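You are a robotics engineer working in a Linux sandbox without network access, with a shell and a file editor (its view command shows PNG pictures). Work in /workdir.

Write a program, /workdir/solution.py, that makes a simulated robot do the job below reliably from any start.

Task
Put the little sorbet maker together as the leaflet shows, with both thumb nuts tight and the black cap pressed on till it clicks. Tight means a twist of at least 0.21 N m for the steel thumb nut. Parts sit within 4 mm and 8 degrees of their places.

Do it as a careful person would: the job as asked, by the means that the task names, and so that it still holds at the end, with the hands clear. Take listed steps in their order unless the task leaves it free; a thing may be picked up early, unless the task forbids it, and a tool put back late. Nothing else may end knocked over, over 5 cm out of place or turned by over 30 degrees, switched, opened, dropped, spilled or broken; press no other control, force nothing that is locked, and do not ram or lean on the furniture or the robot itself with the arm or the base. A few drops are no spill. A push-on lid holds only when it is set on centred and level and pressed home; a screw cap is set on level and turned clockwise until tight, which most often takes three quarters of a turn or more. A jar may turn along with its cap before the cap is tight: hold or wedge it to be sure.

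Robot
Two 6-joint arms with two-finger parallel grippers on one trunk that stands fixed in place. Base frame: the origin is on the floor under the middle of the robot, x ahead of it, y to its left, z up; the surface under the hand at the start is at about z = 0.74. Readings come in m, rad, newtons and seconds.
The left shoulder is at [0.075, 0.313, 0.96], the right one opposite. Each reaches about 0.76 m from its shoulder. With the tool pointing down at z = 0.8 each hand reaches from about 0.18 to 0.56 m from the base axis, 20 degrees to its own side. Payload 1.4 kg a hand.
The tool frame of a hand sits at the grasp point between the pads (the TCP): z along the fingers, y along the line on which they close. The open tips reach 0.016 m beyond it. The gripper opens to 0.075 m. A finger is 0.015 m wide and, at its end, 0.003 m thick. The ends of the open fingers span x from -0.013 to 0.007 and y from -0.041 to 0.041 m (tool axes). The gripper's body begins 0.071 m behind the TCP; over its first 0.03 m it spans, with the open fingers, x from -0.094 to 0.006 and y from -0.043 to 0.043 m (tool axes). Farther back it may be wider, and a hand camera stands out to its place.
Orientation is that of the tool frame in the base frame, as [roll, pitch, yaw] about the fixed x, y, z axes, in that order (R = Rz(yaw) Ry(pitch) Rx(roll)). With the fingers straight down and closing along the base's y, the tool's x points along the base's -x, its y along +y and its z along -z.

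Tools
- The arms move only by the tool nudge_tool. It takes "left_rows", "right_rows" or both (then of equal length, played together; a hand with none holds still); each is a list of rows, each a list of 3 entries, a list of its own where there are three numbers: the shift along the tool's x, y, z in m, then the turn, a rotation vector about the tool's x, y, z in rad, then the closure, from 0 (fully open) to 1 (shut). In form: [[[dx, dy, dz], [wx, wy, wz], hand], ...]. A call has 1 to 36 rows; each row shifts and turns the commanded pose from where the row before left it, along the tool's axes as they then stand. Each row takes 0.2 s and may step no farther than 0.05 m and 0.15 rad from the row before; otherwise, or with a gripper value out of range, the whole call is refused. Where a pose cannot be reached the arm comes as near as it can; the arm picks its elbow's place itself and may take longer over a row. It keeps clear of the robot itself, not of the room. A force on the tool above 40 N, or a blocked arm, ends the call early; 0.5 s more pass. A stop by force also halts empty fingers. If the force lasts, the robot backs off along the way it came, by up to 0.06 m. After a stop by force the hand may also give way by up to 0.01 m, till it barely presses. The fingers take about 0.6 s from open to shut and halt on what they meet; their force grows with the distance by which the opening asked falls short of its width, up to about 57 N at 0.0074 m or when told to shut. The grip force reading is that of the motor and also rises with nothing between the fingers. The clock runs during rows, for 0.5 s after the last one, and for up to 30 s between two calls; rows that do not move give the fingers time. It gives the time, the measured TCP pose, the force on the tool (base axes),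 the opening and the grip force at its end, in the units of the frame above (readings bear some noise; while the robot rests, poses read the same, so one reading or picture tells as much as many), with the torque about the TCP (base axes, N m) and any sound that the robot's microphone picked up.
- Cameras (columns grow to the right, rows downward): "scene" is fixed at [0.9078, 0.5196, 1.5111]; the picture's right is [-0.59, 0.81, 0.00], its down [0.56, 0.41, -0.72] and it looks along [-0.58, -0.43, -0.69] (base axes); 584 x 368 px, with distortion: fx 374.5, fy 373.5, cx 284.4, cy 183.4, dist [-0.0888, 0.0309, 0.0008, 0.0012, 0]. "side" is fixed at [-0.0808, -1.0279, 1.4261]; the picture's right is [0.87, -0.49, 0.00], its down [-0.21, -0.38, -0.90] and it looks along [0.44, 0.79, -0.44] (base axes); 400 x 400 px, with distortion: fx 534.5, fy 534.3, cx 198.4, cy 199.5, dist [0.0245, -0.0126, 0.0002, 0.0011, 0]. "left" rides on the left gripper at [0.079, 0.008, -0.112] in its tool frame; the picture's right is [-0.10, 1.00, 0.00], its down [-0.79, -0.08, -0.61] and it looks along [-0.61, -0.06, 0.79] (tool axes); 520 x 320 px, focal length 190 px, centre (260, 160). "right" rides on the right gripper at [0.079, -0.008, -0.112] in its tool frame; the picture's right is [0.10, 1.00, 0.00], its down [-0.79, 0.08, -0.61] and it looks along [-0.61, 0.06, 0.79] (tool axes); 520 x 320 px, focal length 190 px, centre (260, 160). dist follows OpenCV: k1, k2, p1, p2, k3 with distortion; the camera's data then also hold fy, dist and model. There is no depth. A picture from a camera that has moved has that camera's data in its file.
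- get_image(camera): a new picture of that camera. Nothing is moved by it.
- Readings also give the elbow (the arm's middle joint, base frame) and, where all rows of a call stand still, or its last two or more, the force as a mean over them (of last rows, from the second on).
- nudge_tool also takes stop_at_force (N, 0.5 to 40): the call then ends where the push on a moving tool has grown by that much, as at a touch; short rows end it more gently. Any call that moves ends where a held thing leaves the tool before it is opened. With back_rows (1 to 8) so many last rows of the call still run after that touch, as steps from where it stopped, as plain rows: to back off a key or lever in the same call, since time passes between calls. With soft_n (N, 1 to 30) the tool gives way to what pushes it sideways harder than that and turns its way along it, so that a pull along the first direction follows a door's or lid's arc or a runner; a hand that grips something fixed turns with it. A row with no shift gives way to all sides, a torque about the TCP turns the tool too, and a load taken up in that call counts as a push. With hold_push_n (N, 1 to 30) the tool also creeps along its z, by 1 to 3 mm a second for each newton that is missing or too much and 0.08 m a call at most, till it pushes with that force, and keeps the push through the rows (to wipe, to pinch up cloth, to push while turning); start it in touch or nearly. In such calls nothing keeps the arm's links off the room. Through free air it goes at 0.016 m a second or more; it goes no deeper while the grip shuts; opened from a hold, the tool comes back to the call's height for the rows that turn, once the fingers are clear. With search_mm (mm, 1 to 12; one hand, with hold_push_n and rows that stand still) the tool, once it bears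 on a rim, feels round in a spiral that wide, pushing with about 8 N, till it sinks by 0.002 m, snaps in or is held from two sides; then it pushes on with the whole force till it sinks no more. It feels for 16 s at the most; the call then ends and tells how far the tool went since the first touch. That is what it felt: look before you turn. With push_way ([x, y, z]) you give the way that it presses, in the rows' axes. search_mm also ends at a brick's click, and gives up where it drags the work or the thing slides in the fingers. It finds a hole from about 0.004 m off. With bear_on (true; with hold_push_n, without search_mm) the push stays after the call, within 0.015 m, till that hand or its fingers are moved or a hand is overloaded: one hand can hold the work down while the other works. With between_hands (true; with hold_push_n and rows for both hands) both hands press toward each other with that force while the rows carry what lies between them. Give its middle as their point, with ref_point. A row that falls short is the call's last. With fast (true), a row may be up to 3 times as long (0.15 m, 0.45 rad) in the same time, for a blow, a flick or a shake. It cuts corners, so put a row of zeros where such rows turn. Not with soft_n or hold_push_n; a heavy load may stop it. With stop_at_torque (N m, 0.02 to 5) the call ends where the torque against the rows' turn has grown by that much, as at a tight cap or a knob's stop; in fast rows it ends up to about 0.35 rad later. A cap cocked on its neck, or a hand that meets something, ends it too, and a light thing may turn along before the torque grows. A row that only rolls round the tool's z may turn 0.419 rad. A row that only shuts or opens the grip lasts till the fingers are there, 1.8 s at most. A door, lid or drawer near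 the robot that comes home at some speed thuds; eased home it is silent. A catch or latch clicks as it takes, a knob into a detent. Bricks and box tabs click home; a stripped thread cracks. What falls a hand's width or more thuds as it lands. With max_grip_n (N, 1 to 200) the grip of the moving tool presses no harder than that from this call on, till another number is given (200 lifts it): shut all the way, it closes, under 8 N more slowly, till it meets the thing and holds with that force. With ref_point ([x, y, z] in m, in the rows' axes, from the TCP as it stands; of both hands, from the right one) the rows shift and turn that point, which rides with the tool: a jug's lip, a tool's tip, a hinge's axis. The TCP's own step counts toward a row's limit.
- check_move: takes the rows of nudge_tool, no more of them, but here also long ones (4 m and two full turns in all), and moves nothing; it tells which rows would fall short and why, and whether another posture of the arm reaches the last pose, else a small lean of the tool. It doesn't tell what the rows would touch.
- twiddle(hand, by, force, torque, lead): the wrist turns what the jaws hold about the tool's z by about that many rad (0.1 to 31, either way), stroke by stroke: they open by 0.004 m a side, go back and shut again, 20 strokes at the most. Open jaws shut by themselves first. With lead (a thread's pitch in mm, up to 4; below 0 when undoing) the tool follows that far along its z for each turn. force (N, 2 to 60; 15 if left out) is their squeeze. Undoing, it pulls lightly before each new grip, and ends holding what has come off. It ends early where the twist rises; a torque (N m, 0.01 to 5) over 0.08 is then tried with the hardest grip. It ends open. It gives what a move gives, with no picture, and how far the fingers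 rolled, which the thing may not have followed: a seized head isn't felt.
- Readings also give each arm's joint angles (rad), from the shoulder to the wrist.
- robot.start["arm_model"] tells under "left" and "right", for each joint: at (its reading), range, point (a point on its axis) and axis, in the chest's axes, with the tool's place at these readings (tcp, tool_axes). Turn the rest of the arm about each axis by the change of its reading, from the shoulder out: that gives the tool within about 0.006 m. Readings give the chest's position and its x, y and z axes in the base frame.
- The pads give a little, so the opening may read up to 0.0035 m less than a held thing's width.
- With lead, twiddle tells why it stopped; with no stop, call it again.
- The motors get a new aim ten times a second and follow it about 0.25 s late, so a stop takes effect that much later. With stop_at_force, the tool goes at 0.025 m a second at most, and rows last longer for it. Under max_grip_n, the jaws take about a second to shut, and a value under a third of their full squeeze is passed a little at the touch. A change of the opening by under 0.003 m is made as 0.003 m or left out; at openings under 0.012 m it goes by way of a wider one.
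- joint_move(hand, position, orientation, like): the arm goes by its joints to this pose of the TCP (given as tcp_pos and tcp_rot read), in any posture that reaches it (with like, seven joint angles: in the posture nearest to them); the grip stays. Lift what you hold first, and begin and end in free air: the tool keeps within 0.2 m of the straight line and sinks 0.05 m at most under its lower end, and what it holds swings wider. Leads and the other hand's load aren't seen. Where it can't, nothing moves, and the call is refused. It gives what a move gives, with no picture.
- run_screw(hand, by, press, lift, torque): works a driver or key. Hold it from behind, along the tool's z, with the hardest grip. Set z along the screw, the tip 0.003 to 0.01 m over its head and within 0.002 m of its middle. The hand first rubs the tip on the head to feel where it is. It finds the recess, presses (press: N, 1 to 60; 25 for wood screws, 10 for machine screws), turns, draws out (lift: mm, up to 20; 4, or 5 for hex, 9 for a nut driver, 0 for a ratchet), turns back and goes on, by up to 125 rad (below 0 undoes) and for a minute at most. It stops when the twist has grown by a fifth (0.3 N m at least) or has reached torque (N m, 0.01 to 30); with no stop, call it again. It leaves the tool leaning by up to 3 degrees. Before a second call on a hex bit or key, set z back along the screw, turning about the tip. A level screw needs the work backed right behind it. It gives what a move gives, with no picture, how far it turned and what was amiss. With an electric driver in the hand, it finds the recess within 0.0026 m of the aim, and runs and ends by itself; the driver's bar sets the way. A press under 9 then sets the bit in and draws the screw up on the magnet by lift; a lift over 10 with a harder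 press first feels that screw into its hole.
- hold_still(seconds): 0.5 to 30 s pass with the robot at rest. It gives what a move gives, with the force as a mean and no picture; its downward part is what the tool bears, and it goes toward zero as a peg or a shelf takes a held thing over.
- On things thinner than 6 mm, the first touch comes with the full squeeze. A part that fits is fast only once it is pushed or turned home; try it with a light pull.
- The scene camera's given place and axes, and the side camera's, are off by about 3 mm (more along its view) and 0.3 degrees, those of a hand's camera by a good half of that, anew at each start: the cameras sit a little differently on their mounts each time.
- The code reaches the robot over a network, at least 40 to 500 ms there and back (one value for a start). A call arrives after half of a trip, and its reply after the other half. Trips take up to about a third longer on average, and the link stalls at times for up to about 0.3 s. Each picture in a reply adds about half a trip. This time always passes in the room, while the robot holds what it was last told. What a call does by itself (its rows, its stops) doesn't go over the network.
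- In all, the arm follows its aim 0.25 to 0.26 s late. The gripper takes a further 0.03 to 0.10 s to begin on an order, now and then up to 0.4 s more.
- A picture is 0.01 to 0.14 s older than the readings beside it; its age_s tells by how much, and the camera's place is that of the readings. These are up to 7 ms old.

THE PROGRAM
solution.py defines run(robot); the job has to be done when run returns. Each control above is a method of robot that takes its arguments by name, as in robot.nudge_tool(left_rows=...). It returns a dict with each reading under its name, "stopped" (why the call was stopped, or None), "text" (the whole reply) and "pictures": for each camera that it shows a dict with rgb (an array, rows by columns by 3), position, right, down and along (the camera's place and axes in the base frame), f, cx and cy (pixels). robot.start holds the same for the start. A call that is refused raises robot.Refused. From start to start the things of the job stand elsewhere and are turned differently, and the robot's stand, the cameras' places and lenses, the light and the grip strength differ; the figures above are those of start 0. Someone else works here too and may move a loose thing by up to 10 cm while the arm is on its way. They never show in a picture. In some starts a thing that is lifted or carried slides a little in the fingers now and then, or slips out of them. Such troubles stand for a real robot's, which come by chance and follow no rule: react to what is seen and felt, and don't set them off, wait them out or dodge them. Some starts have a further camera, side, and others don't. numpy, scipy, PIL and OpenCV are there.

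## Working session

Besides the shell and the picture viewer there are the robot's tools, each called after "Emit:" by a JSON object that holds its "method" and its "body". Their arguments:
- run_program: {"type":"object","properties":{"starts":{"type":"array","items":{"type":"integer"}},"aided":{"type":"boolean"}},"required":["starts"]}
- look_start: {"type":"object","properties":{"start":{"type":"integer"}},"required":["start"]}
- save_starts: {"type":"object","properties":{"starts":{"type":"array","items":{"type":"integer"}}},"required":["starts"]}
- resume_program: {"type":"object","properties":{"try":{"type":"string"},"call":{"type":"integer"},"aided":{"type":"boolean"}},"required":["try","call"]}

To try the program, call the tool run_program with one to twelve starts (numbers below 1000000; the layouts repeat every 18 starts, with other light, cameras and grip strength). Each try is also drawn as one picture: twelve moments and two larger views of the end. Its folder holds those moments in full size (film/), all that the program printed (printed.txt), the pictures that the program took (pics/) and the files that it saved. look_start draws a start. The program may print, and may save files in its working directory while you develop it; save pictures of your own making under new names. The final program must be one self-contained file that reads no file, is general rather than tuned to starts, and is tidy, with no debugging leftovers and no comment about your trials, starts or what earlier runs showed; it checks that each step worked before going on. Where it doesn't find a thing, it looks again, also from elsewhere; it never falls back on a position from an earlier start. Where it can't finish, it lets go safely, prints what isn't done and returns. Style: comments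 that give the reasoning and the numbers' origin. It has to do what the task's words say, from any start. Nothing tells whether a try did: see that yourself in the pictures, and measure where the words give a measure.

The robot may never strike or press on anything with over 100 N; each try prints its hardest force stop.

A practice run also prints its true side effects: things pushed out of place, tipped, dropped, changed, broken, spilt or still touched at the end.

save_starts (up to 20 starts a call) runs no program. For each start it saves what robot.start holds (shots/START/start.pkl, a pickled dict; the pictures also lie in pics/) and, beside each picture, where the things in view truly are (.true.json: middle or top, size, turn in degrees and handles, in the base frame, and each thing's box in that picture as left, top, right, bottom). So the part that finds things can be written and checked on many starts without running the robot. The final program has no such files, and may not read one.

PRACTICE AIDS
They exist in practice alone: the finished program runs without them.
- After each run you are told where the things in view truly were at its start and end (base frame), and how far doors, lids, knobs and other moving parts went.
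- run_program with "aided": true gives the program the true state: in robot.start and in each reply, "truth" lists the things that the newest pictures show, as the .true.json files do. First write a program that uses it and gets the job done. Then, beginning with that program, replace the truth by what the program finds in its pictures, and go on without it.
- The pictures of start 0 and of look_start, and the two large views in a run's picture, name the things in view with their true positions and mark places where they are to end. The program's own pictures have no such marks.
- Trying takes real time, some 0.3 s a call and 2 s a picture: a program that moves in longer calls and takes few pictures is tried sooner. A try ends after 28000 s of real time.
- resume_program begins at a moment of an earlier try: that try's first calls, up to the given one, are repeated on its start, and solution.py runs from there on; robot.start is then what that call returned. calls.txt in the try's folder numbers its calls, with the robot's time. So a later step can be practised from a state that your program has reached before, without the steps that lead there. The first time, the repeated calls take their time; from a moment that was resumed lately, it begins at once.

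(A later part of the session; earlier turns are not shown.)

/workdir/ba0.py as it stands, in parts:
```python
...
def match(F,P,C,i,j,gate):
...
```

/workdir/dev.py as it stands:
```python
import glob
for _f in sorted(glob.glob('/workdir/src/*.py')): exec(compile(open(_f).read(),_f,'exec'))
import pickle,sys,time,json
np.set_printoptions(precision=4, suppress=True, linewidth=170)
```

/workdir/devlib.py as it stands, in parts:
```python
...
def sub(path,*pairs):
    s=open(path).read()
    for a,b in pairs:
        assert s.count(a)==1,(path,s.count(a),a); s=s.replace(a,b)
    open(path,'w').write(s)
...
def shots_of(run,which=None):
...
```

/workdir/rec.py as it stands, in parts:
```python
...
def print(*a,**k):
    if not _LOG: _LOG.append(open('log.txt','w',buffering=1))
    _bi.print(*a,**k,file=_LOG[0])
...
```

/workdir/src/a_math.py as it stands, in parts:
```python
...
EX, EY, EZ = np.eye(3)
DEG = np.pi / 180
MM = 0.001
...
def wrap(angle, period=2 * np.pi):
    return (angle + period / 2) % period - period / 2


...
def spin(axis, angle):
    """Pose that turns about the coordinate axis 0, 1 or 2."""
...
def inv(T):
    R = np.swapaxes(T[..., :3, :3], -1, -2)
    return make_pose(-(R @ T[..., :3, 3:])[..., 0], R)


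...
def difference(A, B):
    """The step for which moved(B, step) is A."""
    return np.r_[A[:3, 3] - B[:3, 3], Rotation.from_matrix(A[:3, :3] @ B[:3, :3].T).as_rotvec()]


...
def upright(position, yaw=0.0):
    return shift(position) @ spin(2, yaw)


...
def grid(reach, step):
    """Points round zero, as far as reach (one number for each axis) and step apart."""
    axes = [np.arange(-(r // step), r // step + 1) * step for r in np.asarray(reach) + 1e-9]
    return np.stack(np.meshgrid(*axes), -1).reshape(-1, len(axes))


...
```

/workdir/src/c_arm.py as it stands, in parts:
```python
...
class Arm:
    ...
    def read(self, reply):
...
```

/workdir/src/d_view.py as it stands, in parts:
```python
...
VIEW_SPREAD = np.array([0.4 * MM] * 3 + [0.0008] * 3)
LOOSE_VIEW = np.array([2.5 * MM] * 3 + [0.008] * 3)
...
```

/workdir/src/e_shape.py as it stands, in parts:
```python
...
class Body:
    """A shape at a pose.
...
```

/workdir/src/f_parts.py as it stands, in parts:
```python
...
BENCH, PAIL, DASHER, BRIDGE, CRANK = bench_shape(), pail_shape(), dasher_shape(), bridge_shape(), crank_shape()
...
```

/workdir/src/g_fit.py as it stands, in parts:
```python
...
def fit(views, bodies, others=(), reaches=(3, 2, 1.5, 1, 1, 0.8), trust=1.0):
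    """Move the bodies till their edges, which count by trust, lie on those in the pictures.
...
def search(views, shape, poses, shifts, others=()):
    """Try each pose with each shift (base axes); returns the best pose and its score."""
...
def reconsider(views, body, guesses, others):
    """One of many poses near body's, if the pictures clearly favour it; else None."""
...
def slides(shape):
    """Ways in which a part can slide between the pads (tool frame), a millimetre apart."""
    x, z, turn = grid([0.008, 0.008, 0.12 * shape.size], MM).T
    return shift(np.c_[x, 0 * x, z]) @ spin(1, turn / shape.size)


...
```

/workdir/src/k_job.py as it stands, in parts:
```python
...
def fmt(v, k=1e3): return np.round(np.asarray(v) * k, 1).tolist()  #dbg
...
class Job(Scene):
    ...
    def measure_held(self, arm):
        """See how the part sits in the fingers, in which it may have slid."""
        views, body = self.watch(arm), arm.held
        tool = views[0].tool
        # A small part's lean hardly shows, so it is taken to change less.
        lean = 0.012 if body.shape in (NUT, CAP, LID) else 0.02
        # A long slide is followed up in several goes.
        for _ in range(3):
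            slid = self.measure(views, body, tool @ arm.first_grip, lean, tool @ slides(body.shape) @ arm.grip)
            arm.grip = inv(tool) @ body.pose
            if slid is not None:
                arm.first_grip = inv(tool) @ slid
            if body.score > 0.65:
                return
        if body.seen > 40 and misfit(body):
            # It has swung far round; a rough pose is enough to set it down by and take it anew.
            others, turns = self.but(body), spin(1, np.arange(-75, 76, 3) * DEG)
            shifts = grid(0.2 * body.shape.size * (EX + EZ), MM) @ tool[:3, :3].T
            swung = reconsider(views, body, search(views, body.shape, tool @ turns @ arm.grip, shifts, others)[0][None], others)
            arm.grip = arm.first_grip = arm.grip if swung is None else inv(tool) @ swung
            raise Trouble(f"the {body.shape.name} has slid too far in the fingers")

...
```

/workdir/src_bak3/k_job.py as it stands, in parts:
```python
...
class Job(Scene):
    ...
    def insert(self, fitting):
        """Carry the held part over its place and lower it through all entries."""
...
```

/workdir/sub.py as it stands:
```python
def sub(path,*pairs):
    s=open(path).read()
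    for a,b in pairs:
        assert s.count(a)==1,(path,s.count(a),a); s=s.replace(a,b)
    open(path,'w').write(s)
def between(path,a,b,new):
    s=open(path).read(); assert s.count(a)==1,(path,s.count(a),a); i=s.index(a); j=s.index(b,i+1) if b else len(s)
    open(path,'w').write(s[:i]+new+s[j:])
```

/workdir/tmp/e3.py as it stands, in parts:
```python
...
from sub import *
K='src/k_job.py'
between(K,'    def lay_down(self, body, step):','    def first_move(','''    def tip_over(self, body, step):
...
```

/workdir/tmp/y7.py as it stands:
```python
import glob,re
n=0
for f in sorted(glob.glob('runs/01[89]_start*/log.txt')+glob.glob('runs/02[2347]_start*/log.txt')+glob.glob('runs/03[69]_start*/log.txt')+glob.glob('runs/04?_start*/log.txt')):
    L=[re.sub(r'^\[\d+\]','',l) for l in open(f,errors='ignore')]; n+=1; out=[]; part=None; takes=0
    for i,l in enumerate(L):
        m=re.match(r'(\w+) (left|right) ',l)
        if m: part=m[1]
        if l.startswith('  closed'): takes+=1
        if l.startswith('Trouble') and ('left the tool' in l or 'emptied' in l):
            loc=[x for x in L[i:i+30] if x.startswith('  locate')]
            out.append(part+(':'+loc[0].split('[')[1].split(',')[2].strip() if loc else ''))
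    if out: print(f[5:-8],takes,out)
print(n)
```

```bash
cd /workdir; W=200 ./L 040_start148 "checkpoint 0can" 70
```

```text
== checkpoint 0can call 86 t 224.7 real 591
dasher right 0.1 width 12.0 pitch 54 54 sweep 0 t 224.7
   arrive [-0 -0.3 -1.1 -4.1 0.1 -0.4] [0.6 1.3 2.8 -3.9 -3.3 -2.7] [-0.2 1.9 -1.4 -1 -2.3 -0.7]
  at pick [0.9 1.1 1.5] [-0.9 -0.7 -1.5 0.9 4.9 -1.7]
  closed [-2 1 0 -0 -4.7 -3.5] 0.0109 50.8
  lifted [0.8 0.2 -0.5 0.9 -3.5 3.2] 0.0082 [-5.5 0.4 -3.2]
  observer options 60 [-0.15  0.29  0.27  0.47 -0.4  -0.26] [-64.2 153.4 80] 0.9
   arrive [6 1.6 12.5 28.8 -30.3 -6] [-5.8 -6 -12.8 -23.6 -1.9 -2.3] [-0.9 1.4 -0.5 -0.4 -1.9 0.3]
  sink can 135.0 16.4
  rubbed [12.1 10.5 16.7 41.4 -41.7 -2.3]
  sink can 135.0 16.4
  lifted [0.4 -1.5 10 12.6 -16.4 -2.8] 0.0082 [-1.6 -1 -3.3]
  observer options 60 [-0.02  0.38  0.18  0.65 -0.73 -0.37] [-65.6 171.1 106.5] 1.1
   arrive [0.5 -0.1 -2.9 -2.4 2.4 -2.9] [-0.4 3.6 4.6 -4.4 -1.9 1.6] [-0.3 2 0.8 1.1 -1.7 0.5]
  sink can 135.0 -8.0
  seat [13.7 11.7 19.6 42.4 -50 -7.6] [-1 -0.8 5.6]
  rubbed [13.9 10.6 20 39.1 -46.8 -9.8]
  seat [14.4 11.2 20.5 41.1 -49.3 -9.8] [-1.3 -2.3 4.6]
  lifted [1.4 -0.4 -1.4 -1.3 -6 -9.5] 0.0082 [-2.6 -3.8 -6]
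Trouble: the dasher does not go in t 346.0
  set down [362 -100 740] 150 0
dasher right 0.1 width 12.0 pitch 54 54 sweep 0 t 371.6
   arrive [-1.6 0.4 -2.1 -5.8 11 1.1] [3.6 4.8 -1.9 8.7 -3.2 1.1] [1.3 -0.2 2.1 -0.5 -1.1 2.2]
  at pick [1.9 0.7 1.5] [-1.1 -0.3 -1.5 -2.1 8.5 -0.4]
  closed [-1.3 -0.7 -0.4 4.7 -2.5 -5] 0.0109 50.7
  lifted [0.4 0.3 -1.1 1.7 -2.1 5.2] 0.0109 [-1 1 -4.3]
  observer options 60 [-0.05  0.9  -0.89  1.4  -0.73  0.68] [65.4 245.9 106.4] 1.1
   arrive [0.1 0.6 -0.9 1.8 0.6 -1.2] [0.4 1.8 1 -2.8 -0.1 2.5] [-0.1 -0.1 2 -1.4 -0.4 1.1]
  sink can 135.0 -8.5
  seat [-0.3 1.8 -0.4 5.4 -2.8 4.2] [0.2 0.5 1]
  adopt? [2 -0.6 -0.2 6.4 -0.9 7.6]
== checkpoint 1dasher call 158 t 434.7 real 993
lid right 2.5 width 28.0 pitch 36 36 sweep 0 t 434.7
   arrive [2.5 -0.6 -0.3 -3.9 -6.9 -0.2] [-0 1.6 -6.5 -3 -3.2 1.1] [-0.1 0.7 0.5 0.2 -0.3 -0]
  at pick [-0.6 0.4 -0.7] [0.6 -0.4 0.7 -2 3.7 -2.1]
  closed [0.7 -1.1 1 1.4 1.3 -1.1] 0.0267 50.8
  lifted [0.3 -0.1 -1.5 5 7.6 -7.1] 0.0267 [0.6 1 -3.8]
  observer options 51 [-0.04  0.63 -0.38  1.33 -0.96  0.73] [-2.4 234.1 99.4] 1.1
   arrive [1.3 0.4 2.4 4.7 -3.5 -0.8] [-1.9 -0.1 -7.7 1.1 -0.5 -1.4] [-0.7 1.5 0.4 1.9 1.1 -1.3]
  sink dasher 190.0 -7.0
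  sink dasher 179.0 -1.0
  rubbed [-0.3 -0.2 -2.8 -4.9 5.2 4.8]
  sink dasher 179.0 -5.4
  sink dasher 159.0 -2.2
  sink dasher 159.0 -5.8
   arrive [0.8 -0.3 0.1 0.4 -4.1 1.2] [-1.1 -2.1 5.4 -7.7 -2.8 -3.5] [-0.6 1.5 1.2 1.8 1.2 -1.1]
    trim [[2.6 -2.5]] [5.4]
    trim [[0.9 -1.1]] [2.8]
    trim [[0.6 -0.8]] [2.8]
    trim [[0.9 -0.9]] [4.8]
    trim [[0.6 -0.6]] [4]
    trim [[-0.8 0.8]] [3.4]
    trim [[0.3 0]] [4]
  dip can 136.0 [[0.5 0.3 -2.4]] [-0.3 -1.8 0]
  dip can 136.0 [[0.4 -0.3 -5.7]] [-1.8 -4 0.7]
  seat [1.4 1.2 0.2 0.9 -13.4 -0.7] [3.3 6.6 0.2]
  adopt? [0.7 -2 -0.2 1.1 10.2 0.4]
== checkpoint 2lid call 201 t 544.5 real 1266
bridge left 1.3 width 30.0 pitch 36 36 sweep 0 t 544.5
   arrive [0.5 -0.5 0.7 -4.2 -10.6 2.2] [0.5 -12.2 22.1 -21.4 -5.1 -1.8] [0.6 0.1 0.7 -2.3 -0.4 -0]
  at pick [-0 0.8 -0.2] [0 -0.8 0.2 2.7 -1.7 0.9]
  closed [0.6 -0 -0.8 0.9 -2.7 -0.3] 0.0298 50.9
  lifted [-2.1 -1.2 -5.5 0.4 13.3 -0.1] 0.0298 [-1.7 0 -5.7]
  observer options 60 [ 0.14 -0.61  0.63  0.22  0.75 -1.36] [-52.4 -370.7 245.5] 1.1
   arrive [0.3 -0 0 -2.8 -2.2 -4] [1.4 -0.5 1.6 -2.4 -3.7 4.5] [1.1 0.9 0.4 -1.5 -0.3 -0.1]
  sink dasher 196.0 -3.8
  sink dasher 196.0 -6.8
  sink dasher 185.0 -4.3
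   arrive [-0.4 0.2 0.8 -4 -5.8 1.3] [0.1 -8.3 9.9 -9.2 0 -1.6] [1 0.9 0.2 -1.2 0 -0.6]
    trim [[0.7 1] [0.2 0.8]] [5 4.5]
```

```bash
cd /workdir && python3 tmp/y7.py | tail -6; for s in 142 144 145 146 147 148 149; do echo "$s: $(grep -h '  press ' runs/040_start$s/log.txt | tail -1 | cut -c1-90) | $(grep -h 'crank off' runs/040_start$s/log.txt | tr '\n' ' ') | $(grep -h -B1 'checkpoint [45]nut' runs/040_start$s/log.txt | grep -o 'tq [^]]*]' | tr '\n' ' ')"; done; grep -h -c snap runs/040_start14*/log.txt
```

```text
039_start131 12 ['lid:-191.8', 'lid:-35.1', 'nut:-36.6', 'crank:-36.8']
039_start132 10 ['nut:-33.1']
040_start142 10 ['bridge:-240.9']
040_start146 11 ['nut:-112.5']
040_start147 10 ['nut:-26.4']
68
142:   press 20 [-0.6, -0.5, -3.8, -2.8, 9.6, 0.2] [1.5, -0.5, 18.5] [ 0.002  0.082  0.063  0.0 | [114]  crank off -3.0  | tq [60.0, 140.0, 540.0] tq [80.0, 80.0, 530.0] 
144:   press 13 [-1.3, -0.9, -3.7, -7.6, 5.5, -0.9] [0.5, -0.9, 11.0] [ 0.     0.065  0.034  0. | [98]  crank off -0.3  | tq [-220.0, -110.0, 700.0] tq [100.0, 170.0, 440.0] 
145:   press 22 [-4.7, -2.5, -8.3, -22.1, 26.6, -0.2] [0.3, 0.2, 19.7] [-0.001  0.126  0.081  0 | [108]  crank off -0.0  | tq [260.0, 180.0, 700.0] tq [220.0, -160.0, 690.0] 
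146:   press 24 [-5.3, 2.4, -6.6, 23.2, 28.7, -1.5] [-4.1, 1.8, 19.2] [ 0.002  0.126  0.084  0. | [122]  crank off 1.3  | tq [130.0, 150.0, 630.0] tq [160.0, 210.0, 530.0] 
147:   press 36 [-3.7, -3.5, -11.7, -28.2, 34.3, 1.8] [-2.1, -0.5, 29.0] [-0.001  0.159  0.111  | [108]  crank off -1.5  | tq [170.0, -110.0, 480.0] tq [90.0, 10.0, 540.0] 
148:   press 32 [-5.2, 3.8, -11.7, 32.2, 36.7, -0.4] [0.4, -0.5, 28.3] [-0.     0.139  0.1    0 | [119]  crank off 0.7  | tq [120.0, 60.0, 570.0] tq [190.0, 50.0, 530.0] 
149:   press 26 [-4.5, -3.7, -6.7, -23.3, 20.6, 0.7] [-0.1, 0.5, 25.1] [ 0.     0.13   0.08   0 | [104]  crank off 1.3  | tq [120.0, 20.0, 470.0] tq [-10.0, 200.0, 750.0] 
1
1
1
1
1
1
1
```

```bash
cd /workdir && awk '/checkpoint 0can/{f=1} f{print} /set down/{if(f) exit}' runs/040_start148/log.txt | cut -c1-190; cat tmp/r2.py
```

```text
== checkpoint 0can call 86 t 224.7 real 591
dasher right 0.1 width 12.0 pitch 54 54 sweep 0 t 224.7
  sighted dasher [-1.4, -0.2, 0.2, 0.5, 0.1, -3.3] 0.69 298
[12]  sighted dasher [-3.8, -0.8, 0.2, -0.8, -0.4, 17.1] 0.63 111
[13]  sighted dasher [3.0, 0.7, -0.3, 0.2, -0.3, -16.9] 0.67 410
[14]   arrive [-0.0, -0.3, -1.1, -4.1, 0.1, -0.4] [0.6, 1.3, 2.8, -3.9, -3.3, -2.7] [-0.2, 1.9, -1.4, -1.0, -2.3, -0.7]
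  at pick [0.9, 1.1, 1.5] [-0.9, -0.7, -1.5, 0.9, 4.9, -1.7]
  closed [-2.0, 1.0, 0.0, -0.0, -4.7, -3.5] 0.0109 50.8
  lifted [0.8, 0.2, -0.5, 0.9, -3.5, 3.2] 0.0082 [-5.5, 0.4, -3.2]
  sighted pail [1.1, 1.1, 0.3, -0.3, -0.1, 13.3] 0.62 165
[15]  observer options 60 [-0.15  0.29  0.27  0.47 -0.4  -0.26] [-64.2, 153.4, 80.0] 0.9
  sighted pail [1.5, -1.6, 0.1, 0.2, -0.0, 0.5] 0.62 15
[16]  reconsider [0.3, -0.1, 0.4, -8.6, -10.9, 6.6] 0.21 [-10.0, -5.9, -4.6, -26.1, 28.5, 5.2] 0.4 860
  measured dasher [0.2, -0.2, -0.0, -4.7, -1.3, 2.2] 0.41 861 [2.6, 9.0, 170.6, 24.2, 18.6, 19.0] SWITCHED
  measured pail [-0.3, -0.6, 0.4, 0.5, -0.3, -2.8] 0.71 282 ([415.4, 58.7, 739.7], 0.6, [1.7, 0.7, -0.2, -3.1, 3.1, 1.1]) 
  measured can [0.2, -0.3, 0.4, 0.3, 0.5, -2.7] 0.6 116 [-0.1, -1.9, 15.1, 0.7, 0.5, -1309.3] 
[17]  reconsider [0.1, -0.0, -0.1, -0.6, -1.5, 1.9] 0.42 [0.1, -0.0, -3.5, 1.5, -2.3, 2.1] 0.43 852
  measured dasher [-0.1, -0.1, 0.1, -0.2, -0.3, -0.5] 0.42 862 [2.5, 8.9, 170.5, 23.9, 18.7, 19.8] 
  measured pail [-0.1, -0.0, 0.1, -0.2, 0.1, -1.3] 0.71 284 ([415.3, 58.7, 739.8], 0.4, [1.7, 0.7, -0.2, -3.1, 3.1, 1.1]) 
  measured can [-0.1, -0.0, 0.1, -0.2, 0.1, -1.3] 0.6 116 [-0.1, -1.9, 15.1, 0.7, 0.5, -1309.3] 
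[18]  reconsider [0.1, -0.0, -0.1, -0.7, -1.2, 1.6] 0.42 [-0.1, -0.1, -8.5, 0.5, -2.3, 0.1] 0.45 840
  measured dasher [-0.0, 0.0, 0.0, 0.2, -0.0, -0.7] 0.42 862 [2.5, 8.9, 170.5, 23.7, 18.5, 19.5] 
  measured pail [-0.0, 0.0, 0.0, 0.0, 0.1, -0.4] 0.71 284 ([415.2, 58.7, 739.8], 0.3, [1.7, 0.7, -0.2, -3.1, 3.1, 1.1]) 
  measured can [-0.0, 0.0, 0.0, -0.0, 0.1, -0.4] 0.6 116 [-0.1, -1.9, 15.1, 0.7, 0.6, -1309.3] 
[19]   arrive [6.0, 1.6, 12.5, 28.8, -30.3, -6.0] [-5.8, -6.0, -12.8, -23.6, -1.9, -2.3] [-0.9, 1.4, -0.5, -0.4, -1.9, 0.3]
  sink can 135.0 16.4
  rubbed [12.1, 10.5, 16.7, 41.4, -41.7, -2.3]
  sink can 135.0 16.4
  lifted [0.4, -1.5, 10.0, 12.6, -16.4, -2.8] 0.0082 [-1.6, -1.0, -3.3]
  observer options 60 [-0.02  0.38  0.18  0.65 -0.73 -0.37] [-65.6, 171.1, 106.5] 1.1
  sighted pail [-10.0, -10.0, 0.0, 0.0, 0.0, 0.0] 0.0 0
[20]  reconsider [0.2, -0.3, 0.1, -4.2, 5.1, 14.6] 0.35 [-0.5, -0.8, -10.0, -11.4, 16.4, 13.7] 0.36 832
  measured dasher [-0.0, -0.4, 0.0, -4.1, 6.2, 12.3] 0.35 898 [0.8, -3.0, 181.0, -13.5, -5.9, 10.1] 
  measured pail [-0.1, -0.8, -0.3, 0.3, -0.1, -0.3] 0.68 359 ([415.1, 57.9, 739.5], 0.7, [1.8, 0.3, -0.1, -3.2, 3.1, 1.8]) 
  measured can [-1.0, -0.8, -0.6, 0.0, -1.2, -0.4] 0.53 101 [0.1, -1.1, 14.8, -0.5, 0.4, -1309.3] 
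[21]  reconsider [0.2, -0.2, 0.0, -3.9, 2.3, 12.0] 0.37 [-0.5, -0.3, -10.6, -6.8, 11.0, 4.5] 0.36 826
  measured dasher [-0.1, -0.1, 0.2, -1.6, 3.5, 2.9] 0.36 900 [0.8, -3.0, 181.1, -9.7, -5.7, 13.7] 
  measured pail [-0.1, -0.2, 0.1, -0.2, -0.1, -0.7] 0.68 360 ([415.0, 57.7, 739.6], 0.5, [1.8, 0.3, -0.1, -3.2, 3.1, 1.8]) 
  measured can [-0.1, -0.2, 0.1, -0.2, -0.1, -0.7] 0.54 101 [0.1, -1.0, 14.8, -0.5, 0.4, -1309.3] 
[22]  reconsider [0.3, -0.1, -0.1, -3.0, 0.1, 10.7] 0.37 [-0.6, -0.0, -7.4, -5.8, 13.1, 1.0] 0.37 854
  measured dasher [-0.2, -0.2, 0.2, -0.0, -0.1, 1.1] 0.36 901 [0.6, -3.0, 181.0, -9.6, -5.7, 15.5] 
  measured pail [-0.2, -0.0, 0.2, -0.0, -0.1, -0.7] 0.68 360 ([414.8, 57.7, 739.8], 0.6, [1.8, 0.3, -0.1, -3.2, 3.1, 1.8]) 
  measured can [-0.2, -0.0, 0.2, -0.0, -0.1, -0.7] 0.53 101 [0.1, -1.0, 14.8, -0.5, 0.4, -1309.3] 
[23]   arrive [0.5, -0.1, -2.9, -2.4, 2.4, -2.9] [-0.4, 3.6, 4.6, -4.4, -1.9, 1.6] [-0.3, 2.0, 0.8, 1.1, -1.7, 0.5]
  sink can 135.0 -8.0
  seat [13.7, 11.7, 19.6, 42.4, -50.0, -7.6] [-1.0, -0.8, 5.6]
  sighted pail [-0.6, 1.0, -0.2, -0.7, -0.4, 5.4] 0.6 474
[24]  reconsider [0.3, -0.6, -0.2, 3.0, -3.5, -0.9] 0.29 [-13.6, -8.1, 0.2, -40.9, 81.9, 11.0] 0.47 139
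  measured dasher [0.6, -0.3, -0.0, -2.5, -2.8, 2.0] 0.48 135 [2.0, -2.0, 39.0, 27.5, -7.6, -1.6] SWITCHED
  measured pail [-0.2, -0.1, -0.0, -1.0, 0.7, -0.4] 0.66 807 ([413.9, 58.5, 739.5], 1.2, [-0.0, 0.6, 0.1, -2.8, 4.1, 3.1]) 
  measured can [-0.1, 0.7, 0.1, -2.6, 2.6, -0.5] 0.71 305 [0.6, -1.6, 15.1, 1.3, 2.4, -1309.4] 
[25]  reconsider [0.3, -0.3, 0.1, -1.2, -3.6, 0.2] 0.49 [0.5, -0.5, 1.8, -4.1, -4.7, 0.1] 0.45 159
  measured dasher [-0.0, 0.0, -0.0, 1.0, 0.3, 0.2] 0.49 133 [2.1, -2.1, 38.9, 27.0, -8.7, -1.4] 
  measured pail [-0.1, -0.1, 0.0, -0.2, 0.6, 0.1] 0.66 804 ([413.8, 58.5, 739.5], 1.7, [-0.0, 0.6, 0.1, -2.8, 4.1, 3.1]) 
  measured can [-0.1, -0.0, 0.2, -0.4, 1.3, 0.1] 0.78 303 [0.6, -1.6, 15.3, 1.9, 2.9, -1309.4] 
[26]  reconsider [0.3, -0.1, 0.0, 0.2, -3.4, -0.7] 0.49 [0.4, -0.2, 1.7, -1.7, -4.3, -1.1] 0.45 153
  measured dasher [-0.0, 0.1, -0.0, 0.8, 0.3, -0.3] 0.49 132 [2.1, -2.1, 38.9, 27.1, -9.5, -1.6] 
  measured pail [0.0, -0.0, 0.0, -0.0, -0.0, -0.1] 0.66 804 ([413.8, 58.5, 739.5], 1.7, [-0.0, 0.6, 0.1, -2.8, 4.1, 3.1]) 
  measured can [0.0, -0.0, 0.0, -0.0, -0.0, -0.1] 0.78 303 [0.6, -1.6, 15.3, 1.9, 2.9, -1309.4] 
[27]  rubbed [13.9, 10.6, 20.0, 39.1, -46.8, -9.8]
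  seat [14.4, 11.2, 20.5, 41.1, -49.3, -9.8] [-1.3, -2.3, 4.6]
  lifted [1.4, -0.4, -1.4, -1.3, -6.0, -9.5] 0.0082 [-2.6, -3.8, -6.0]
Trouble: the dasher does not go in t 346.0
  set down [362.0, -100.0, 740.0] 150 0
import sys; sys.path.insert(0,'/workdir')
from devlib import *
# r2.py run:shot[:radius mm] ... -> tmp/a.png (plain | overlay) centred on the first body
ims=[]
for a in sys.argv[1:]:
    p=a.split(':'); run,k=p[0],int(p[1]); run=run if '_' in run else glob.glob(f'runs/*_start{run}')[-1][5:] if 0 else run
    views,bodies,others,cams=shots_of(run,[k])[k]
    for i,v in enumerate(views):
        if cams: v.camera=cams[i]
        b=bodies[0]; r=(float(p[2])*MM if len(p)>2 else max(norm(b.shape.high-b.shape.low)*.7,.03)); u,d=v.project(apply(b.pose,b.shape.middle)); kk=min(r/d*v.f,160)
        S=300; M=np.array([[-2*kk/S,0,u[0]+kk],[0,-2*kk/S,u[1]+kk]]); im=cv2.warpAffine(v.rgb[...,::-1],M,(S,S),flags=cv2.INTER_CUBIC|cv2.WARP_INVERSE_MAP); o=im.copy()
        for bb,c in zip(bodies,[(255,0,255)]+[(255,255,0),(0,255,255),(0,0,255)]*5):
            for q in visible_edges(v,bb,[x for x in (*bodies,*others) if x is not bb])[1]:
                cv2.circle(o,tuple(np.round((u+kk-q)*S/(2*kk)*4).astype(int)),4,c,-1,cv2.LINE_AA,2)
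        cv2.putText(im,'%s %d %.2f'%(run[-2:],k,b.score),(3,14),0,.45,(0,255,255)); ims+=[im,o]
montage(ims,6)
```

```bash
cd /workdir && python3 tmp/r2.py 040_start148:17 040_start148:21 040_start148:25
```

```text
(no output)
```

View /workdir/tmp/a.png

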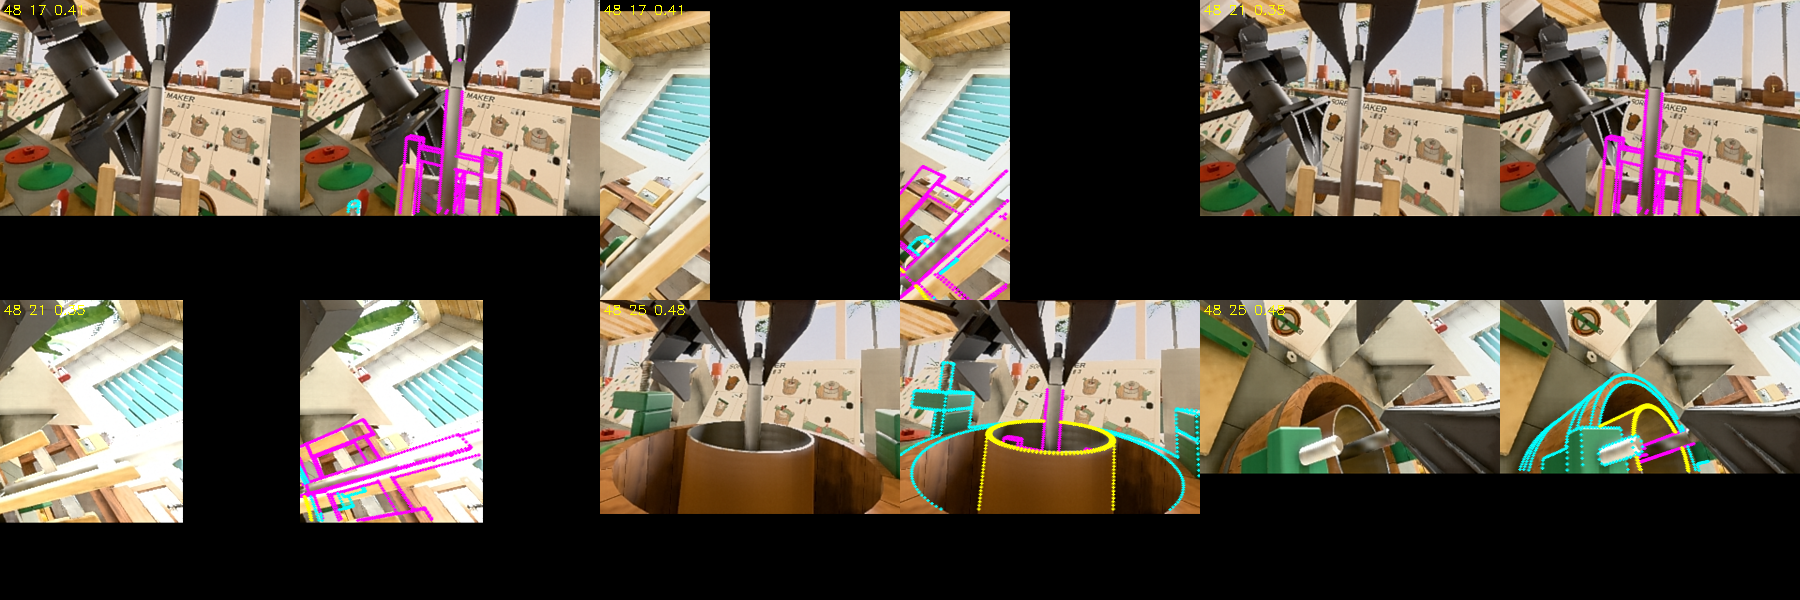

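```bash
cd /workdir && cat > tmp/z1.py <<'E'
import glob,re,collections
out=collections.defaultdict(list)
for f in sorted(glob.glob('runs/02[47]_start*/log.txt')+glob.glob('runs/03[69]_start*/log.txt')+glob.glob('runs/04?_start*/log.txt')):
    raw=open(f,errors='ignore').read().split('\n')
    L=[re.sub(r'^(\[\d+\])+','',l) for l in raw]
    i=0
    while i<len(L):
        if L[i].startswith('  reconsider') and L[i+1].startswith('  measured'):
            name=L[i+1].split()[1]; g=[]
            while L[i].startswith('  reconsider') and L[i+1].startswith('  measured'):
                m=re.search(r'\] ([\d.]+) (\d+) ',L[i+1]); sc=(float(m[1]),int(m[2]),'S'*('SWITCHED' in L[i+1]))
                i+=1
                while L[i].startswith('  measured') or L[i].startswith('      T'): i+=1
                k=re.match(r'\[(\d+)\]',raw[i]); g.append((*sc,k and int(k[1])))
            if not L[i].startswith('  adopt'): out[name].append((g[-1][0],g[-1][1],''.join(x[2] or '.' for x in g),f[5:-8],g[-1][3]))
        else: i+=1
import pickle; pickle.dump(dict(out),open('tmp/held.pkl','wb'))
for n,v in out.items():
    v.sort(); print(n,len(v),'median',v[len(v)//2][0],'n<=.65:',sum(x[0]<=.65 for x in v),'switched',sum('S' in x[2] for x in v)); print('   ',[(x[0],x[1],x[2],x[3][4:].replace('start',''),x[4]) for x in v[:9]])
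E
python3 tmp/z1.py; grep -n "def shots_of" -A22 devlib.py
```

```text
can 77 median 0.74 n<=.65: 10 switched 30
    [(0.51, 284, '.', '79', 7), (0.57, 257, 'S..', '131', 10), (0.58, 226, '...', '133', 9), (0.61, 310, 'S', '88', 7), (0.62, 227, '...', '143', 9), (0.62, 312, 'S..', '142', 9), (0.65, 252, 'S', '131', 14), (0.65, 259, '.', '131', 12), (0.65, 278, 'S.', '130', 9)]
dasher 45 median 0.68 n<=.65: 13 switched 18
    [(0.36, 901, '...', '148', 23), (0.42, 862, 'S..', '148', 19), (0.44, 70, '...', '149', 21), (0.49, 132, 'S..', '148', 27), (0.56, 806, 'S..', '149', 25), (0.57, 433, 'S', '89', 19), (0.57, 662, 'S', '89', 17), (0.6, 979, '...', '131', 24), (0.62, 1040, 'S..', '142', 21)]
lid 77 median 0.76 n<=.65: 3 switched 5
    [(0.61, 197, '...', '131', 47), (0.65, 273, '.', '88', 28), (0.65, 277, '.', '124', 29), (0.66, 270, '.', '142', 33), (0.67, 267, '.', '124', 31), (0.67, 275, '..', '142', 31), (0.67, 290, '.', '88', 26), (0.7, 225, '.', '85', 26), (0.7, 251, '.', '136', 29)]
bridge 80 median 0.77 n<=.65: 2 switched 7
    [(0.64, 211, '...', '131', 60), (0.65, 204, '.', '131', 56), (0.68, 201, '.', '124', 41), (0.68, 222, '.', '136', 40), (0.69, 196, '.', '88', 36), (0.69, 237, '.', '149', 45), (0.7, 230, '.', '121', 44), (0.71, 196, '.', '88', 38), (0.71, 213, '.', '137', 43)]
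nut 156 median 0.72 n<=.65: 31 switched 12
    [(0.55, 90, '...', '137', 62), (0.56, 79, '...', '131', 92), (0.56, 84, '...', '146', 82), (0.57, 65, '...', '118', 64), (0.58, 70, '...', '148', 68), (0.58, 74, '...', '120', 65), (0.6, 69, '...', '145', 72), (0.6, 71, '...', '123', 78), (0.6, 76, '.', '88', 66)]
crank 86 median 0.65 n<=.65: 52 switched 10
    [(0.19, 277, '.', '137', 104), (0.25, 376, '...', '137', 98), (0.28, 322, 'S..', '137', 102), (0.29, 385, 'S..', '137', 94), (0.35, 240, '.', '129', 89), (0.52, 221, '...', '121', 110), (0.52, 242, '...', '129', 83), (0.53, 235, '...', '129', 87), (0.55, 223, '...', '121', 106)]
cap 78 median 0.74 n<=.65: 15 switched 3
    [(0.52, 21, '...', '124', 99), (0.52, 33, '.', '88', 92), (0.61, 21, '...', '121', 121), (0.61, 21, 'S..', '124', 95), (0.62, 21, '...', '134', 101), (0.62, 31, '...', '123', 103), (0.63, 36, '.', '88', 90), (0.64, 21, '...', '134', 97), (0.64, 24, '...', '135', 93)]
160:def shots_of(run,which=None):
161-    out={}
162-    for k,s in enumerate(_stream(f'/workdir/runs/{run}/shots.pks',_U)):
163-        if which is None or (which(s) if callable(which) else k in which):
164-            for v in s[0]:
165-                v.rgb=cv2.imdecode(v.rgb,1); v.clear=np.pad(v.free_mask(3)[2:-2,2:-2],2); revive(v)
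166-                for b in v.blockers: b.shape.middle,b.shape.size=(b.shape.low+b.shape.high)/2,norm(b.shape.high-b.shape.low)
167-            out[k]=s
168-    return out
169-def log_of(run):
170-    L=list(_stream(f'/workdir/runs/{run}/log.pks')); return L[0],L[1:]
171-def state_of(run,tag,st=None):
172-    return _dev_unpickle(f'/workdir/runs/{run}/state_{tag}.pkl',types.SimpleNamespace(start=st))
173-def views_of(J,log,lo,hi):
174-    """rebuild the Views of calls lo..hi (1-based) with the calibration of the checkpoint J"""
175-    A={a.side:a for a in J.arms}; V=[]; before=None
176-    for i,(n,k,r) in enumerate(log[:hi],1):
177-        if n!='get_image': before=r if isinstance(r,dict) else before
178-        elif i>=lo and k['camera'] in A:
179-            for a in A.values(): a.read({**before,'text':'','stopped':None})
180-            a=A[k['camera']]; a.play=np.zeros(6); v=View(a,r['pictures'][a.side]); v.blockers=[arm_as_body(J.other(a))]; v.call=i; v.truth=r.get('truth'); V.append(v)
181-    return V
```

```bash
cd /workdir && cat > tmp/z2.py <<'E'
import sys,pickle,time; sys.path.insert(0,'/workdir')
from devlib import *
H=pickle.load(open('tmp/held.pkl','rb'))
for n,v in H.items():
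    for sc,seen,_,run,k in sorted(v):
        if sc<float(sys.argv[1]) and seen>40 and k is not None and '137' not in run:
            views,bodies,others,cams=shots_of(run,[k])[k]; body=bodies[0]; tool=views[0].tool; grip=inv(tool)@body.pose
            t=time.time(); oth=list(bodies[1:])+list(others); turns=spin(1,np.arange(-75,76,3)*DEG)
            shifts=grid(0.2*body.shape.size*(EX+EZ),MM)@tool[:3,:3].T
            print(n,run,k,sc,seen,end=' ')
            sw=reconsider(views,body,search(views,body.shape,tool@turns@grip,shifts,oth)[0][None],oth)
            print('      ->',sw is not None,round(time.time()-t,1))
E
python3 tmp/z2.py 0.58 2>&1 | cut -c1-200
```

```text
can 024_start79 7 0.51 284   reconsider [-1.0, -1.4, 0.4, -6.0, -5.9, -0.2] 0.79 [-1.2, -1.8, 0.5, -7.2, -5.5, -0.2] 0.8 284
      -> False 0.5
can 039_start131 10 0.57 257   reconsider [-0.5, 1.0, -0.2, 9.3, 3.0, 0.2] 0.68 [-0.5, 1.0, -0.2, 9.3, 3.0, 0.2] 0.68 256
      -> False 0.5
dasher 040_start148 23 0.36 901   reconsider [-0.3, -0.5, 0.3, -2.0, -1.6, 5.3] 0.36 [-1.9, -1.4, -20.1, -5.5, 0.9, 24.1] 0.45 783
      -> True 1.0
dasher 040_start148 19 0.42 862   reconsider [-0.0, -0.2, 0.0, -1.4, -1.3, 0.2] 0.41 [-0.1, -0.7, -7.3, -3.1, -3.7, 5.2] 0.45 852
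      -> False 1.0
dasher 040_start149 21 0.44 70   reconsider [-0.0, -0.5, -0.1, -3.9, -0.4, 0.6] 0.46 [-7.2, -2.8, -0.5, -18.7, 43.5, 3.2] 0.53 65
      -> False 0.9
dasher 040_start148 27 0.49 132   reconsider [0.0, -0.2, 0.1, 1.1, -4.5, -2.6] 0.49 [0.0, -0.2, 0.1, 1.1, -4.5, -2.6] 0.49 133
      -> False 0.9
dasher 040_start149 25 0.56 806   reconsider [-0.1, -0.0, -0.0, -0.2, 0.3, 1.2] 0.56 [-0.1, -0.0, -0.0, -0.2, 0.3, 1.2] 0.56 805
      -> False 1.1
dasher 024_start89 19 0.57 433   reconsider [-0.2, 0.5, -0.4, -0.1, 6.7, 3.4] 0.6 [0.4, 1.3, -1.3, -1.4, 10.0, 3.2] 0.72 456
      -> True 0.9
dasher 024_start89 17 0.57 662   reconsider [-0.3, -0.4, -0.4, -3.7, 2.1, 1.2] 0.58 [0.1, 0.2, -10.7, -1.7, 4.7, 3.9] 0.73 627
      -> True 1.1
nut 039_start131 92 0.56 79   reconsider [0.0, -0.1, 0.2, 0.9, 0.1, 0.1] 0.56 [0.0, -0.1, 0.2, 0.9, 0.1, 0.1] 0.56 78
      -> False 0.3
nut 040_start146 82 0.56 84   reconsider [-0.0, 0.0, 0.1, 10.1, 4.5, -1.7] 0.59 [-0.1, 0.5, -0.0, 53.2, 16.7, -2.1] 0.65 86
      -> False 0.3
nut 027_start118 64 0.57 65   reconsider [0.1, -0.0, -0.1, -1.5, -4.9, -1.1] 0.58 [-7.2, -0.7, -7.2, -63.8, 526.6, 0.6] 0.49 75
      -> False 0.3
crank 039_start129 89 0.35 240   reconsider [-0.2, 0.3, 0.3, -3.4, -6.9, 1.1] 0.44 [-0.3, -0.4, -6.5, 6.3, -1.5, -3.2] 0.56 237
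      -> True 0.7
crank 027_start121 110 0.52 221   reconsider [0.1, -0.1, -0.4, 0.8, 6.3, -3.4] 0.55 [0.1, -0.1, -0.4, 0.8, 6.3, -3.4] 0.55 223
      -> False 0.7
crank 039_start129 83 0.52 242   reconsider [-0.4, 0.1, 0.5, -4.3, 10.8, -0.9] 0.6 [-0.4, -0.1, 0.2, -2.4, 10.5, -2.7] 0.59 242
      -> False 0.7
crank 039_start129 87 0.53 235   reconsider [-0.5, 0.1, 0.7, -7.7, 10.6, 3.3] 0.61 [-0.4, -0.1, 0.3, -9.7, 9.2, 5.1] 0.62 230
      -> False 0.7
crank 027_start121 106 0.55 223   reconsider [0.1, 0.1, -0.3, 2.2, 3.6, 1.0] 0.55 [0.1, 0.1, -0.3, 2.2, 3.6, 1.0] 0.55 225
      -> False 0.7
crank 027_start121 92 0.57 158   reconsider [0.4, -0.2, -0.0, -8.7, -2.0, 2.2] 0.6 [0.4, -0.2, -0.0, -8.7, -2.0, 2.2] 0.6 157
      -> False 0.6
crank 024_start85 75 0.57 182   reconsider [0.2, -0.2, -0.0, -6.9, 0.1, 1.8] 0.59 [0.2, -0.2, -0.0, -6.9, 0.1, 1.8] 0.59 181
      -> False 0.6
crank 040_start142 97 0.57 338   reconsider [-0.3, -0.0, 0.1, -1.2, 1.6, 1.6] 0.58 [-0.3, -0.0, 0.1, -1.2, 1.6, 1.6] 0.58 338
      -> False 0.8
crank 027_start124 85 0.57 388   reconsider [-0.5, -0.1, 0.5, 0.2, 1.6, 1.0] 0.6 [-0.5, -0.1, 0.5, 0.2, 1.6, 1.0] 0.6 387
      -> False 0.8
```

```bash
cd /workdir && cat > tmp/z3.py <<'E'
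import sys,pickle,time; sys.path.insert(0,'/workdir')
from devlib import *
run='040_start148'
for k in (19,23):
    views,bodies,others,cams=shots_of(run,[k])[k]; body=bodies[0]; tool=views[0].tool; grip=inv(tool)@body.pose; oth=list(bodies[1:])+list(others)
    print('grip',np.round(inv(grip)[:3,3]*1e3,1),np.round(inv(grip)[:3,1],2))
    for vs in (views[:1],views[1:],views):
        poses=np.array([tool@spin(1,a*DEG)@grip@spin(2,y*DEG) for a in np.arange(-9,10,1.5) for y in range(-45,46,5)])
        shifts=grid(0.2*body.shape.size*(EX+EZ),MM)@tool[:3,:3].T
        p,s=search(vs,body.shape,poses,shifts,oth)
        b=Body(body.shape,p,[0.002]*3+[0.02]*3)
        for v in vs: v.spread=LOOSE_VIEW if v is views[1] else VIEW_SPREAD
        fit(vs,[b],oth,trust=0.2)
        print(k,len(vs),round(s,2),fmt(difference(b.pose,body.pose)),round(b.score,2),round(b.seen))
E
python3 tmp/z3.py 2>&1 | cut -c1-200
```

```text
grip [ -1.   -3.4 156.8] [0.97 0.25 0.01]
19 1 0.29 [-3.1, -1.5, -18.6, -1.5, 29.5, 224.8] 0.72 255
19 1 0.26 [-0.0, 1.3, -7.6, 3.7, 5.7, 255.3] 0.52 544
19 2 0.25 [-0.7, 0.5, -18.6, 16.8, 2.6, 245.9] 0.65 792
grip [ -0.8  -2.2 156.4] [0.97 0.24 0.01]
23 1 0.31 [-7.9, -4.9, -18.8, -35.7, 66.5, 191.6] 0.78 260
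23 1 0.2 [-5.3, -2.0, -7.7, -4.3, -10.5, 69.9] 0.4 465
23 2 0.22 [-3.0, -1.8, -19.0, -7.7, 11.7, 208.6] 0.56 808
```

```bash
cd /workdir && awk '/checkpoint 0can/{f=1} f{print} /checkpoint 1dasher/{exit}' runs/040_start149/log.txt | grep -v "measured \(pail\|can\)" | cut -c1-170
```

```text
== checkpoint 0can call 86 t 201.9 real 483
dasher right 0.2 width 12.0 pitch 42 42 sweep 0 t 201.9
  sighted dasher [-0.3, 0.8, 0.3, 1.2, -0.3, 4.5] 0.78 288
[12]  sighted dasher [0.6, -0.8, -0.3, 0.7, -1.2, 5.8] 0.8 158
[13]  sighted dasher [-0.0, 0.4, 0.1, 1.2, -0.9, -4.4] 0.79 446
[14]   arrive [-0.2, 0.1, -1.2, 2.6, 7.6, 1.3] [-1.1, 5.4, -3.8, 5.1, 3.2, -1.5] [-0.7, 0.1, -0.4, 2.2, 1.0, -0.7]
  at pick [1.0, 1.2, 1.2] [-2.2, -0.9, -3.0, -0.8, 16.9, -1.3]
  closed [-1.6, 1.8, -2.4, -9.8, -6.1, 8.6] 0.011 52.4
  lifted [-1.0, -0.3, -1.5, 1.3, 1.2, -2.5] 0.011 [-0.1, 0.0, -2.6]
  sighted pail [0.1, 0.8, -0.0, 0.6, 0.8, 3.7] 0.71 187
[15]  observer options 60 [-0.48 -0.08  0.78 -0.06 -0.11 -0.61] [-149.4, 171.3, 64.4] 0.9
  sighted pail [0.1, -0.1, -0.4, 1.3, 0.6, -2.8] 0.71 155
[16]  reconsider [-0.3, -0.5, 1.6, -3.6, 0.6, 8.1] 0.65 [-0.5, -0.6, 1.8, -3.9, 1.4, 7.7] 0.66 987
  measured dasher [-0.3, -0.5, 1.7, -2.9, -0.6, 8.3] 0.65 988 [3.2, 1.7, 169.3, 3.6, -0.8, 19.2] 
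[17]   arrive [0.2, 0.1, -0.5, 2.9, 3.4, 0.7] [-2.2, 1.5, -0.6, 0.1, 5.3, 0.5] [-0.7, -0.4, -0.8, 2.2, -0.1, -0.9]
  sink can 135.0 -6.4
  seat [7.9, 7.3, 8.1, 17.0, -27.7, 7.7] [-0.1, -1.3, 3.8]
  sighted pail [-0.4, 0.5, 0.1, -0.7, 0.5, -0.1] 0.67 584
[18]  reconsider [-0.3, -0.8, -0.9, 0.7, -5.3, 3.6] 0.41 [-9.5, -3.8, 2.0, -14.5, 42.0, 0.7] 0.48 91
  measured dasher [0.2, -0.3, -1.8, 3.7, -4.8, -6.7] 0.36 76 [5.9, -9.2, 24.5, -35.1, -19.6, -0.6] 
[19]  reconsider [-0.5, -0.6, -0.3, 2.0, -12.9, -0.7] 0.43 [-5.6, -2.4, 4.0, -8.9, 9.9, 3.8] 0.43 92
  measured dasher [-0.4, -0.0, -0.2, 2.9, -5.0, 0.3] 0.34 70 [5.9, -8.8, 24.3, -40.3, -22.2, -0.4] 
[20]  reconsider [-0.5, -0.6, -0.2, 0.2, -9.7, 0.6] 0.46 [-5.5, -2.4, 3.8, -11.7, 19.1, 4.6] 0.46 90
  measured dasher [-0.8, -0.3, -0.1, 2.3, -7.7, -1.4] 0.44 70 [5.6, -8.0, 24.2, -48.1, -24.0, -1.7] 
[21]  rubbed [5.1, 4.6, 5.7, 13.3, -18.6, 3.9]
  seat [6.7, 4.9, 6.0, 16.3, -22.1, 1.2] [1.0, 2.2, 2.0]
  lifted [0.4, 0.9, 0.6, 1.0, -8.1, 1.3] 0.011 [-4.2, -3.7, -5.5]
  observer options 60 [-0.65 -0.31  0.62  0.31  0.21  0.12] [-152.8, 244.4, 134.5] 1.0
  sighted pail [-0.2, 0.2, -0.2, 0.3, -0.0, 0.0] 0.72 136
[22]  reconsider [-1.3, -0.5, 1.0, -1.7, -9.1, 10.0] 0.37 [-6.5, -1.6, -4.6, -6.4, 26.1, 4.9] 0.56 802
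  measured dasher [-0.2, 0.0, 0.0, 0.1, 0.8, -0.6] 0.56 806 [-0.1, 4.6, 166.4, 21.6, 4.1, 4.5] SWITCHED
[23]  reconsider [-0.1, -0.0, -0.0, -0.5, 1.3, 0.0] 0.56 [0.1, 0.0, -0.2, -0.0, 0.4, 1.0] 0.56 802
  measured dasher [-0.0, -0.0, 0.0, 0.1, 0.0, -0.2] 0.56 806 [-0.1, 4.6, 166.4, 21.6, 4.0, 4.5] 
[24]  reconsider [-0.1, -0.0, -0.0, -0.6, 1.2, 0.1] 0.56 [0.1, 0.0, -0.2, -0.1, 0.5, 1.0] 0.56 802
  measured dasher [-0.0, -0.0, 0.0, -0.1, 0.1, 0.0] 0.56 806 [-0.1, 4.6, 166.4, 21.8, 4.1, 4.5] 
[25]   arrive [0.4, 0.7, -0.5, -1.2, 1.0, -3.9] [1.7, 4.8, -4.7, 2.4, -3.8, 4.2] [-0.5, -0.5, -0.7, 2.2, -0.6, -0.9]
  sink can 135.0 -5.1
  seat [2.7, 0.6, 1.2, 3.2, -6.9, -1.9] [0.5, 1.3, 3.2]
  sighted pail [0.7, -0.9, -0.4, -1.0, -0.1, 0.1] 0.68 359
[26]  reconsider [-0.3, -0.0, -0.9, -3.4, 9.3, 15.6] 0.51 [0.7, 0.0, -1.5, -4.8, 7.3, 92.6] 0.58 220
  measured dasher [-0.2, -0.0, 0.1, 0.0, 0.7, -1.5] 0.58 221 [1.3, -2.7, 18.7, 1.2, -0.3, 89.7] SWITCHED
[27]  adopt? [1.3, -2.7, 0.2, 1.2, -0.3, 89.7]
== checkpoint 1dasher call 124 t 302.7 real 696
```

```bash
cd /workdir && for f in runs/02[47]_start*/log.txt runs/03[69]_start*/log.txt runs/04?_start*/log.txt; do awk '/^dasher (left|right)/{f=1} f&&/  closed/{printf "%s/", $(NF-1)} f&&/  lifted/{for(i=1;i<=NF;i++) if($i ~ /^0\.0[0-9]+$/) o=$i; printf "%s ", o; f=0}' $f; done; echo
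```

```text
0.011/0.011 0.0113/0.0113 0.011/0.011 0.0113/0.0113 0.0111/0.0111 0.0112/0.0112 0.0112/0.0118 0.011/0.011 0.0109/0.0109 0.011/0.011 0.011/0.011 0.0113/0.0113 0.0109/0.0109 0.0112/0.0112 0.0112/0.0112 0.0109/0.0109 0.0112/0.0112 0.0116/0.0116 0.0111/0.0111 0.011/0.011 0.0111/0.0111 0.011/0.011 0.0112/0.0112 0.0112/0.0111 0.0109/0.0109 0.0111/0.0111 0.0113/0.0113 0.0112/0.0112 0.011/0.011 0.011/0.011 0.0109/0.0109 0.0112/0.0112 0.0111/0.0111 0.0109/0.0109 0.0116/0.0119 0.0113/0.0113 0.0109/0.0082 0.011/0.011 
```

```bash
cd /workdir && python3 - <<'E'
from sub import sub
sub('src/k_job.py',("""        tool = views[0].tool
        # A small part's""","""        tool, hand = views[0].tool, inv(arm.grip)
        if body.shape is DASHER and arm.opening < 10 * MM and hand[2, 3] < 165 * MM:
            # It has slid from its round shaft, which reads 11 mm, down to its square, which the pads turn flat.
            twist = wrap(np.arctan2(hand[1, 1], hand[0, 1]), 90 * DEG)
            arm.grip = arm.first_grip = arm.grip @ upright((hand[2, 3] - 175 * MM) * EZ, twist)
            body.pose = tool @ arm.grip
        # A small part's"""))
E
cat > tmp/z3.py <<'E'
import sys,pickle,time; sys.path.insert(0,'/workdir')
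from devlib import *
run='040_start148'
for k in (17,21):
    views,bodies,others,cams=shots_of(run,[k])[k]; body=bodies[0]; tool=views[0].tool; grip=inv(tool)@body.pose; oth=list(bodies[1:])+list(others)
    hand=inv(grip); twist = wrap(np.arctan2(hand[1, 1], hand[0, 1]), 90 * DEG)
    grip=grip @ upright((hand[2, 3] - 175 * MM) * EZ, twist); body.pose=tool@grip
    views[1].spread=2*VIEW_SPREAD
    b=reconsider(views,body,tool@slides(DASHER)@grip,oth); print(b is not None)
E
python3 tmp/z3.py 2>&1 | cut -c1-200
```

```text
  reconsider [-0.7, 1.1, -0.7, 11.3, 3.7, -3.1] 0.65 [-0.4, 1.0, -1.1, 9.2, 1.8, -2.3] 0.66 795
False
  reconsider [-1.2, -0.4, -0.6, 2.7, 4.0, -1.0] 0.61 [-1.0, -0.9, 0.7, -5.3, 3.7, 0.5] 0.56 847
False
```

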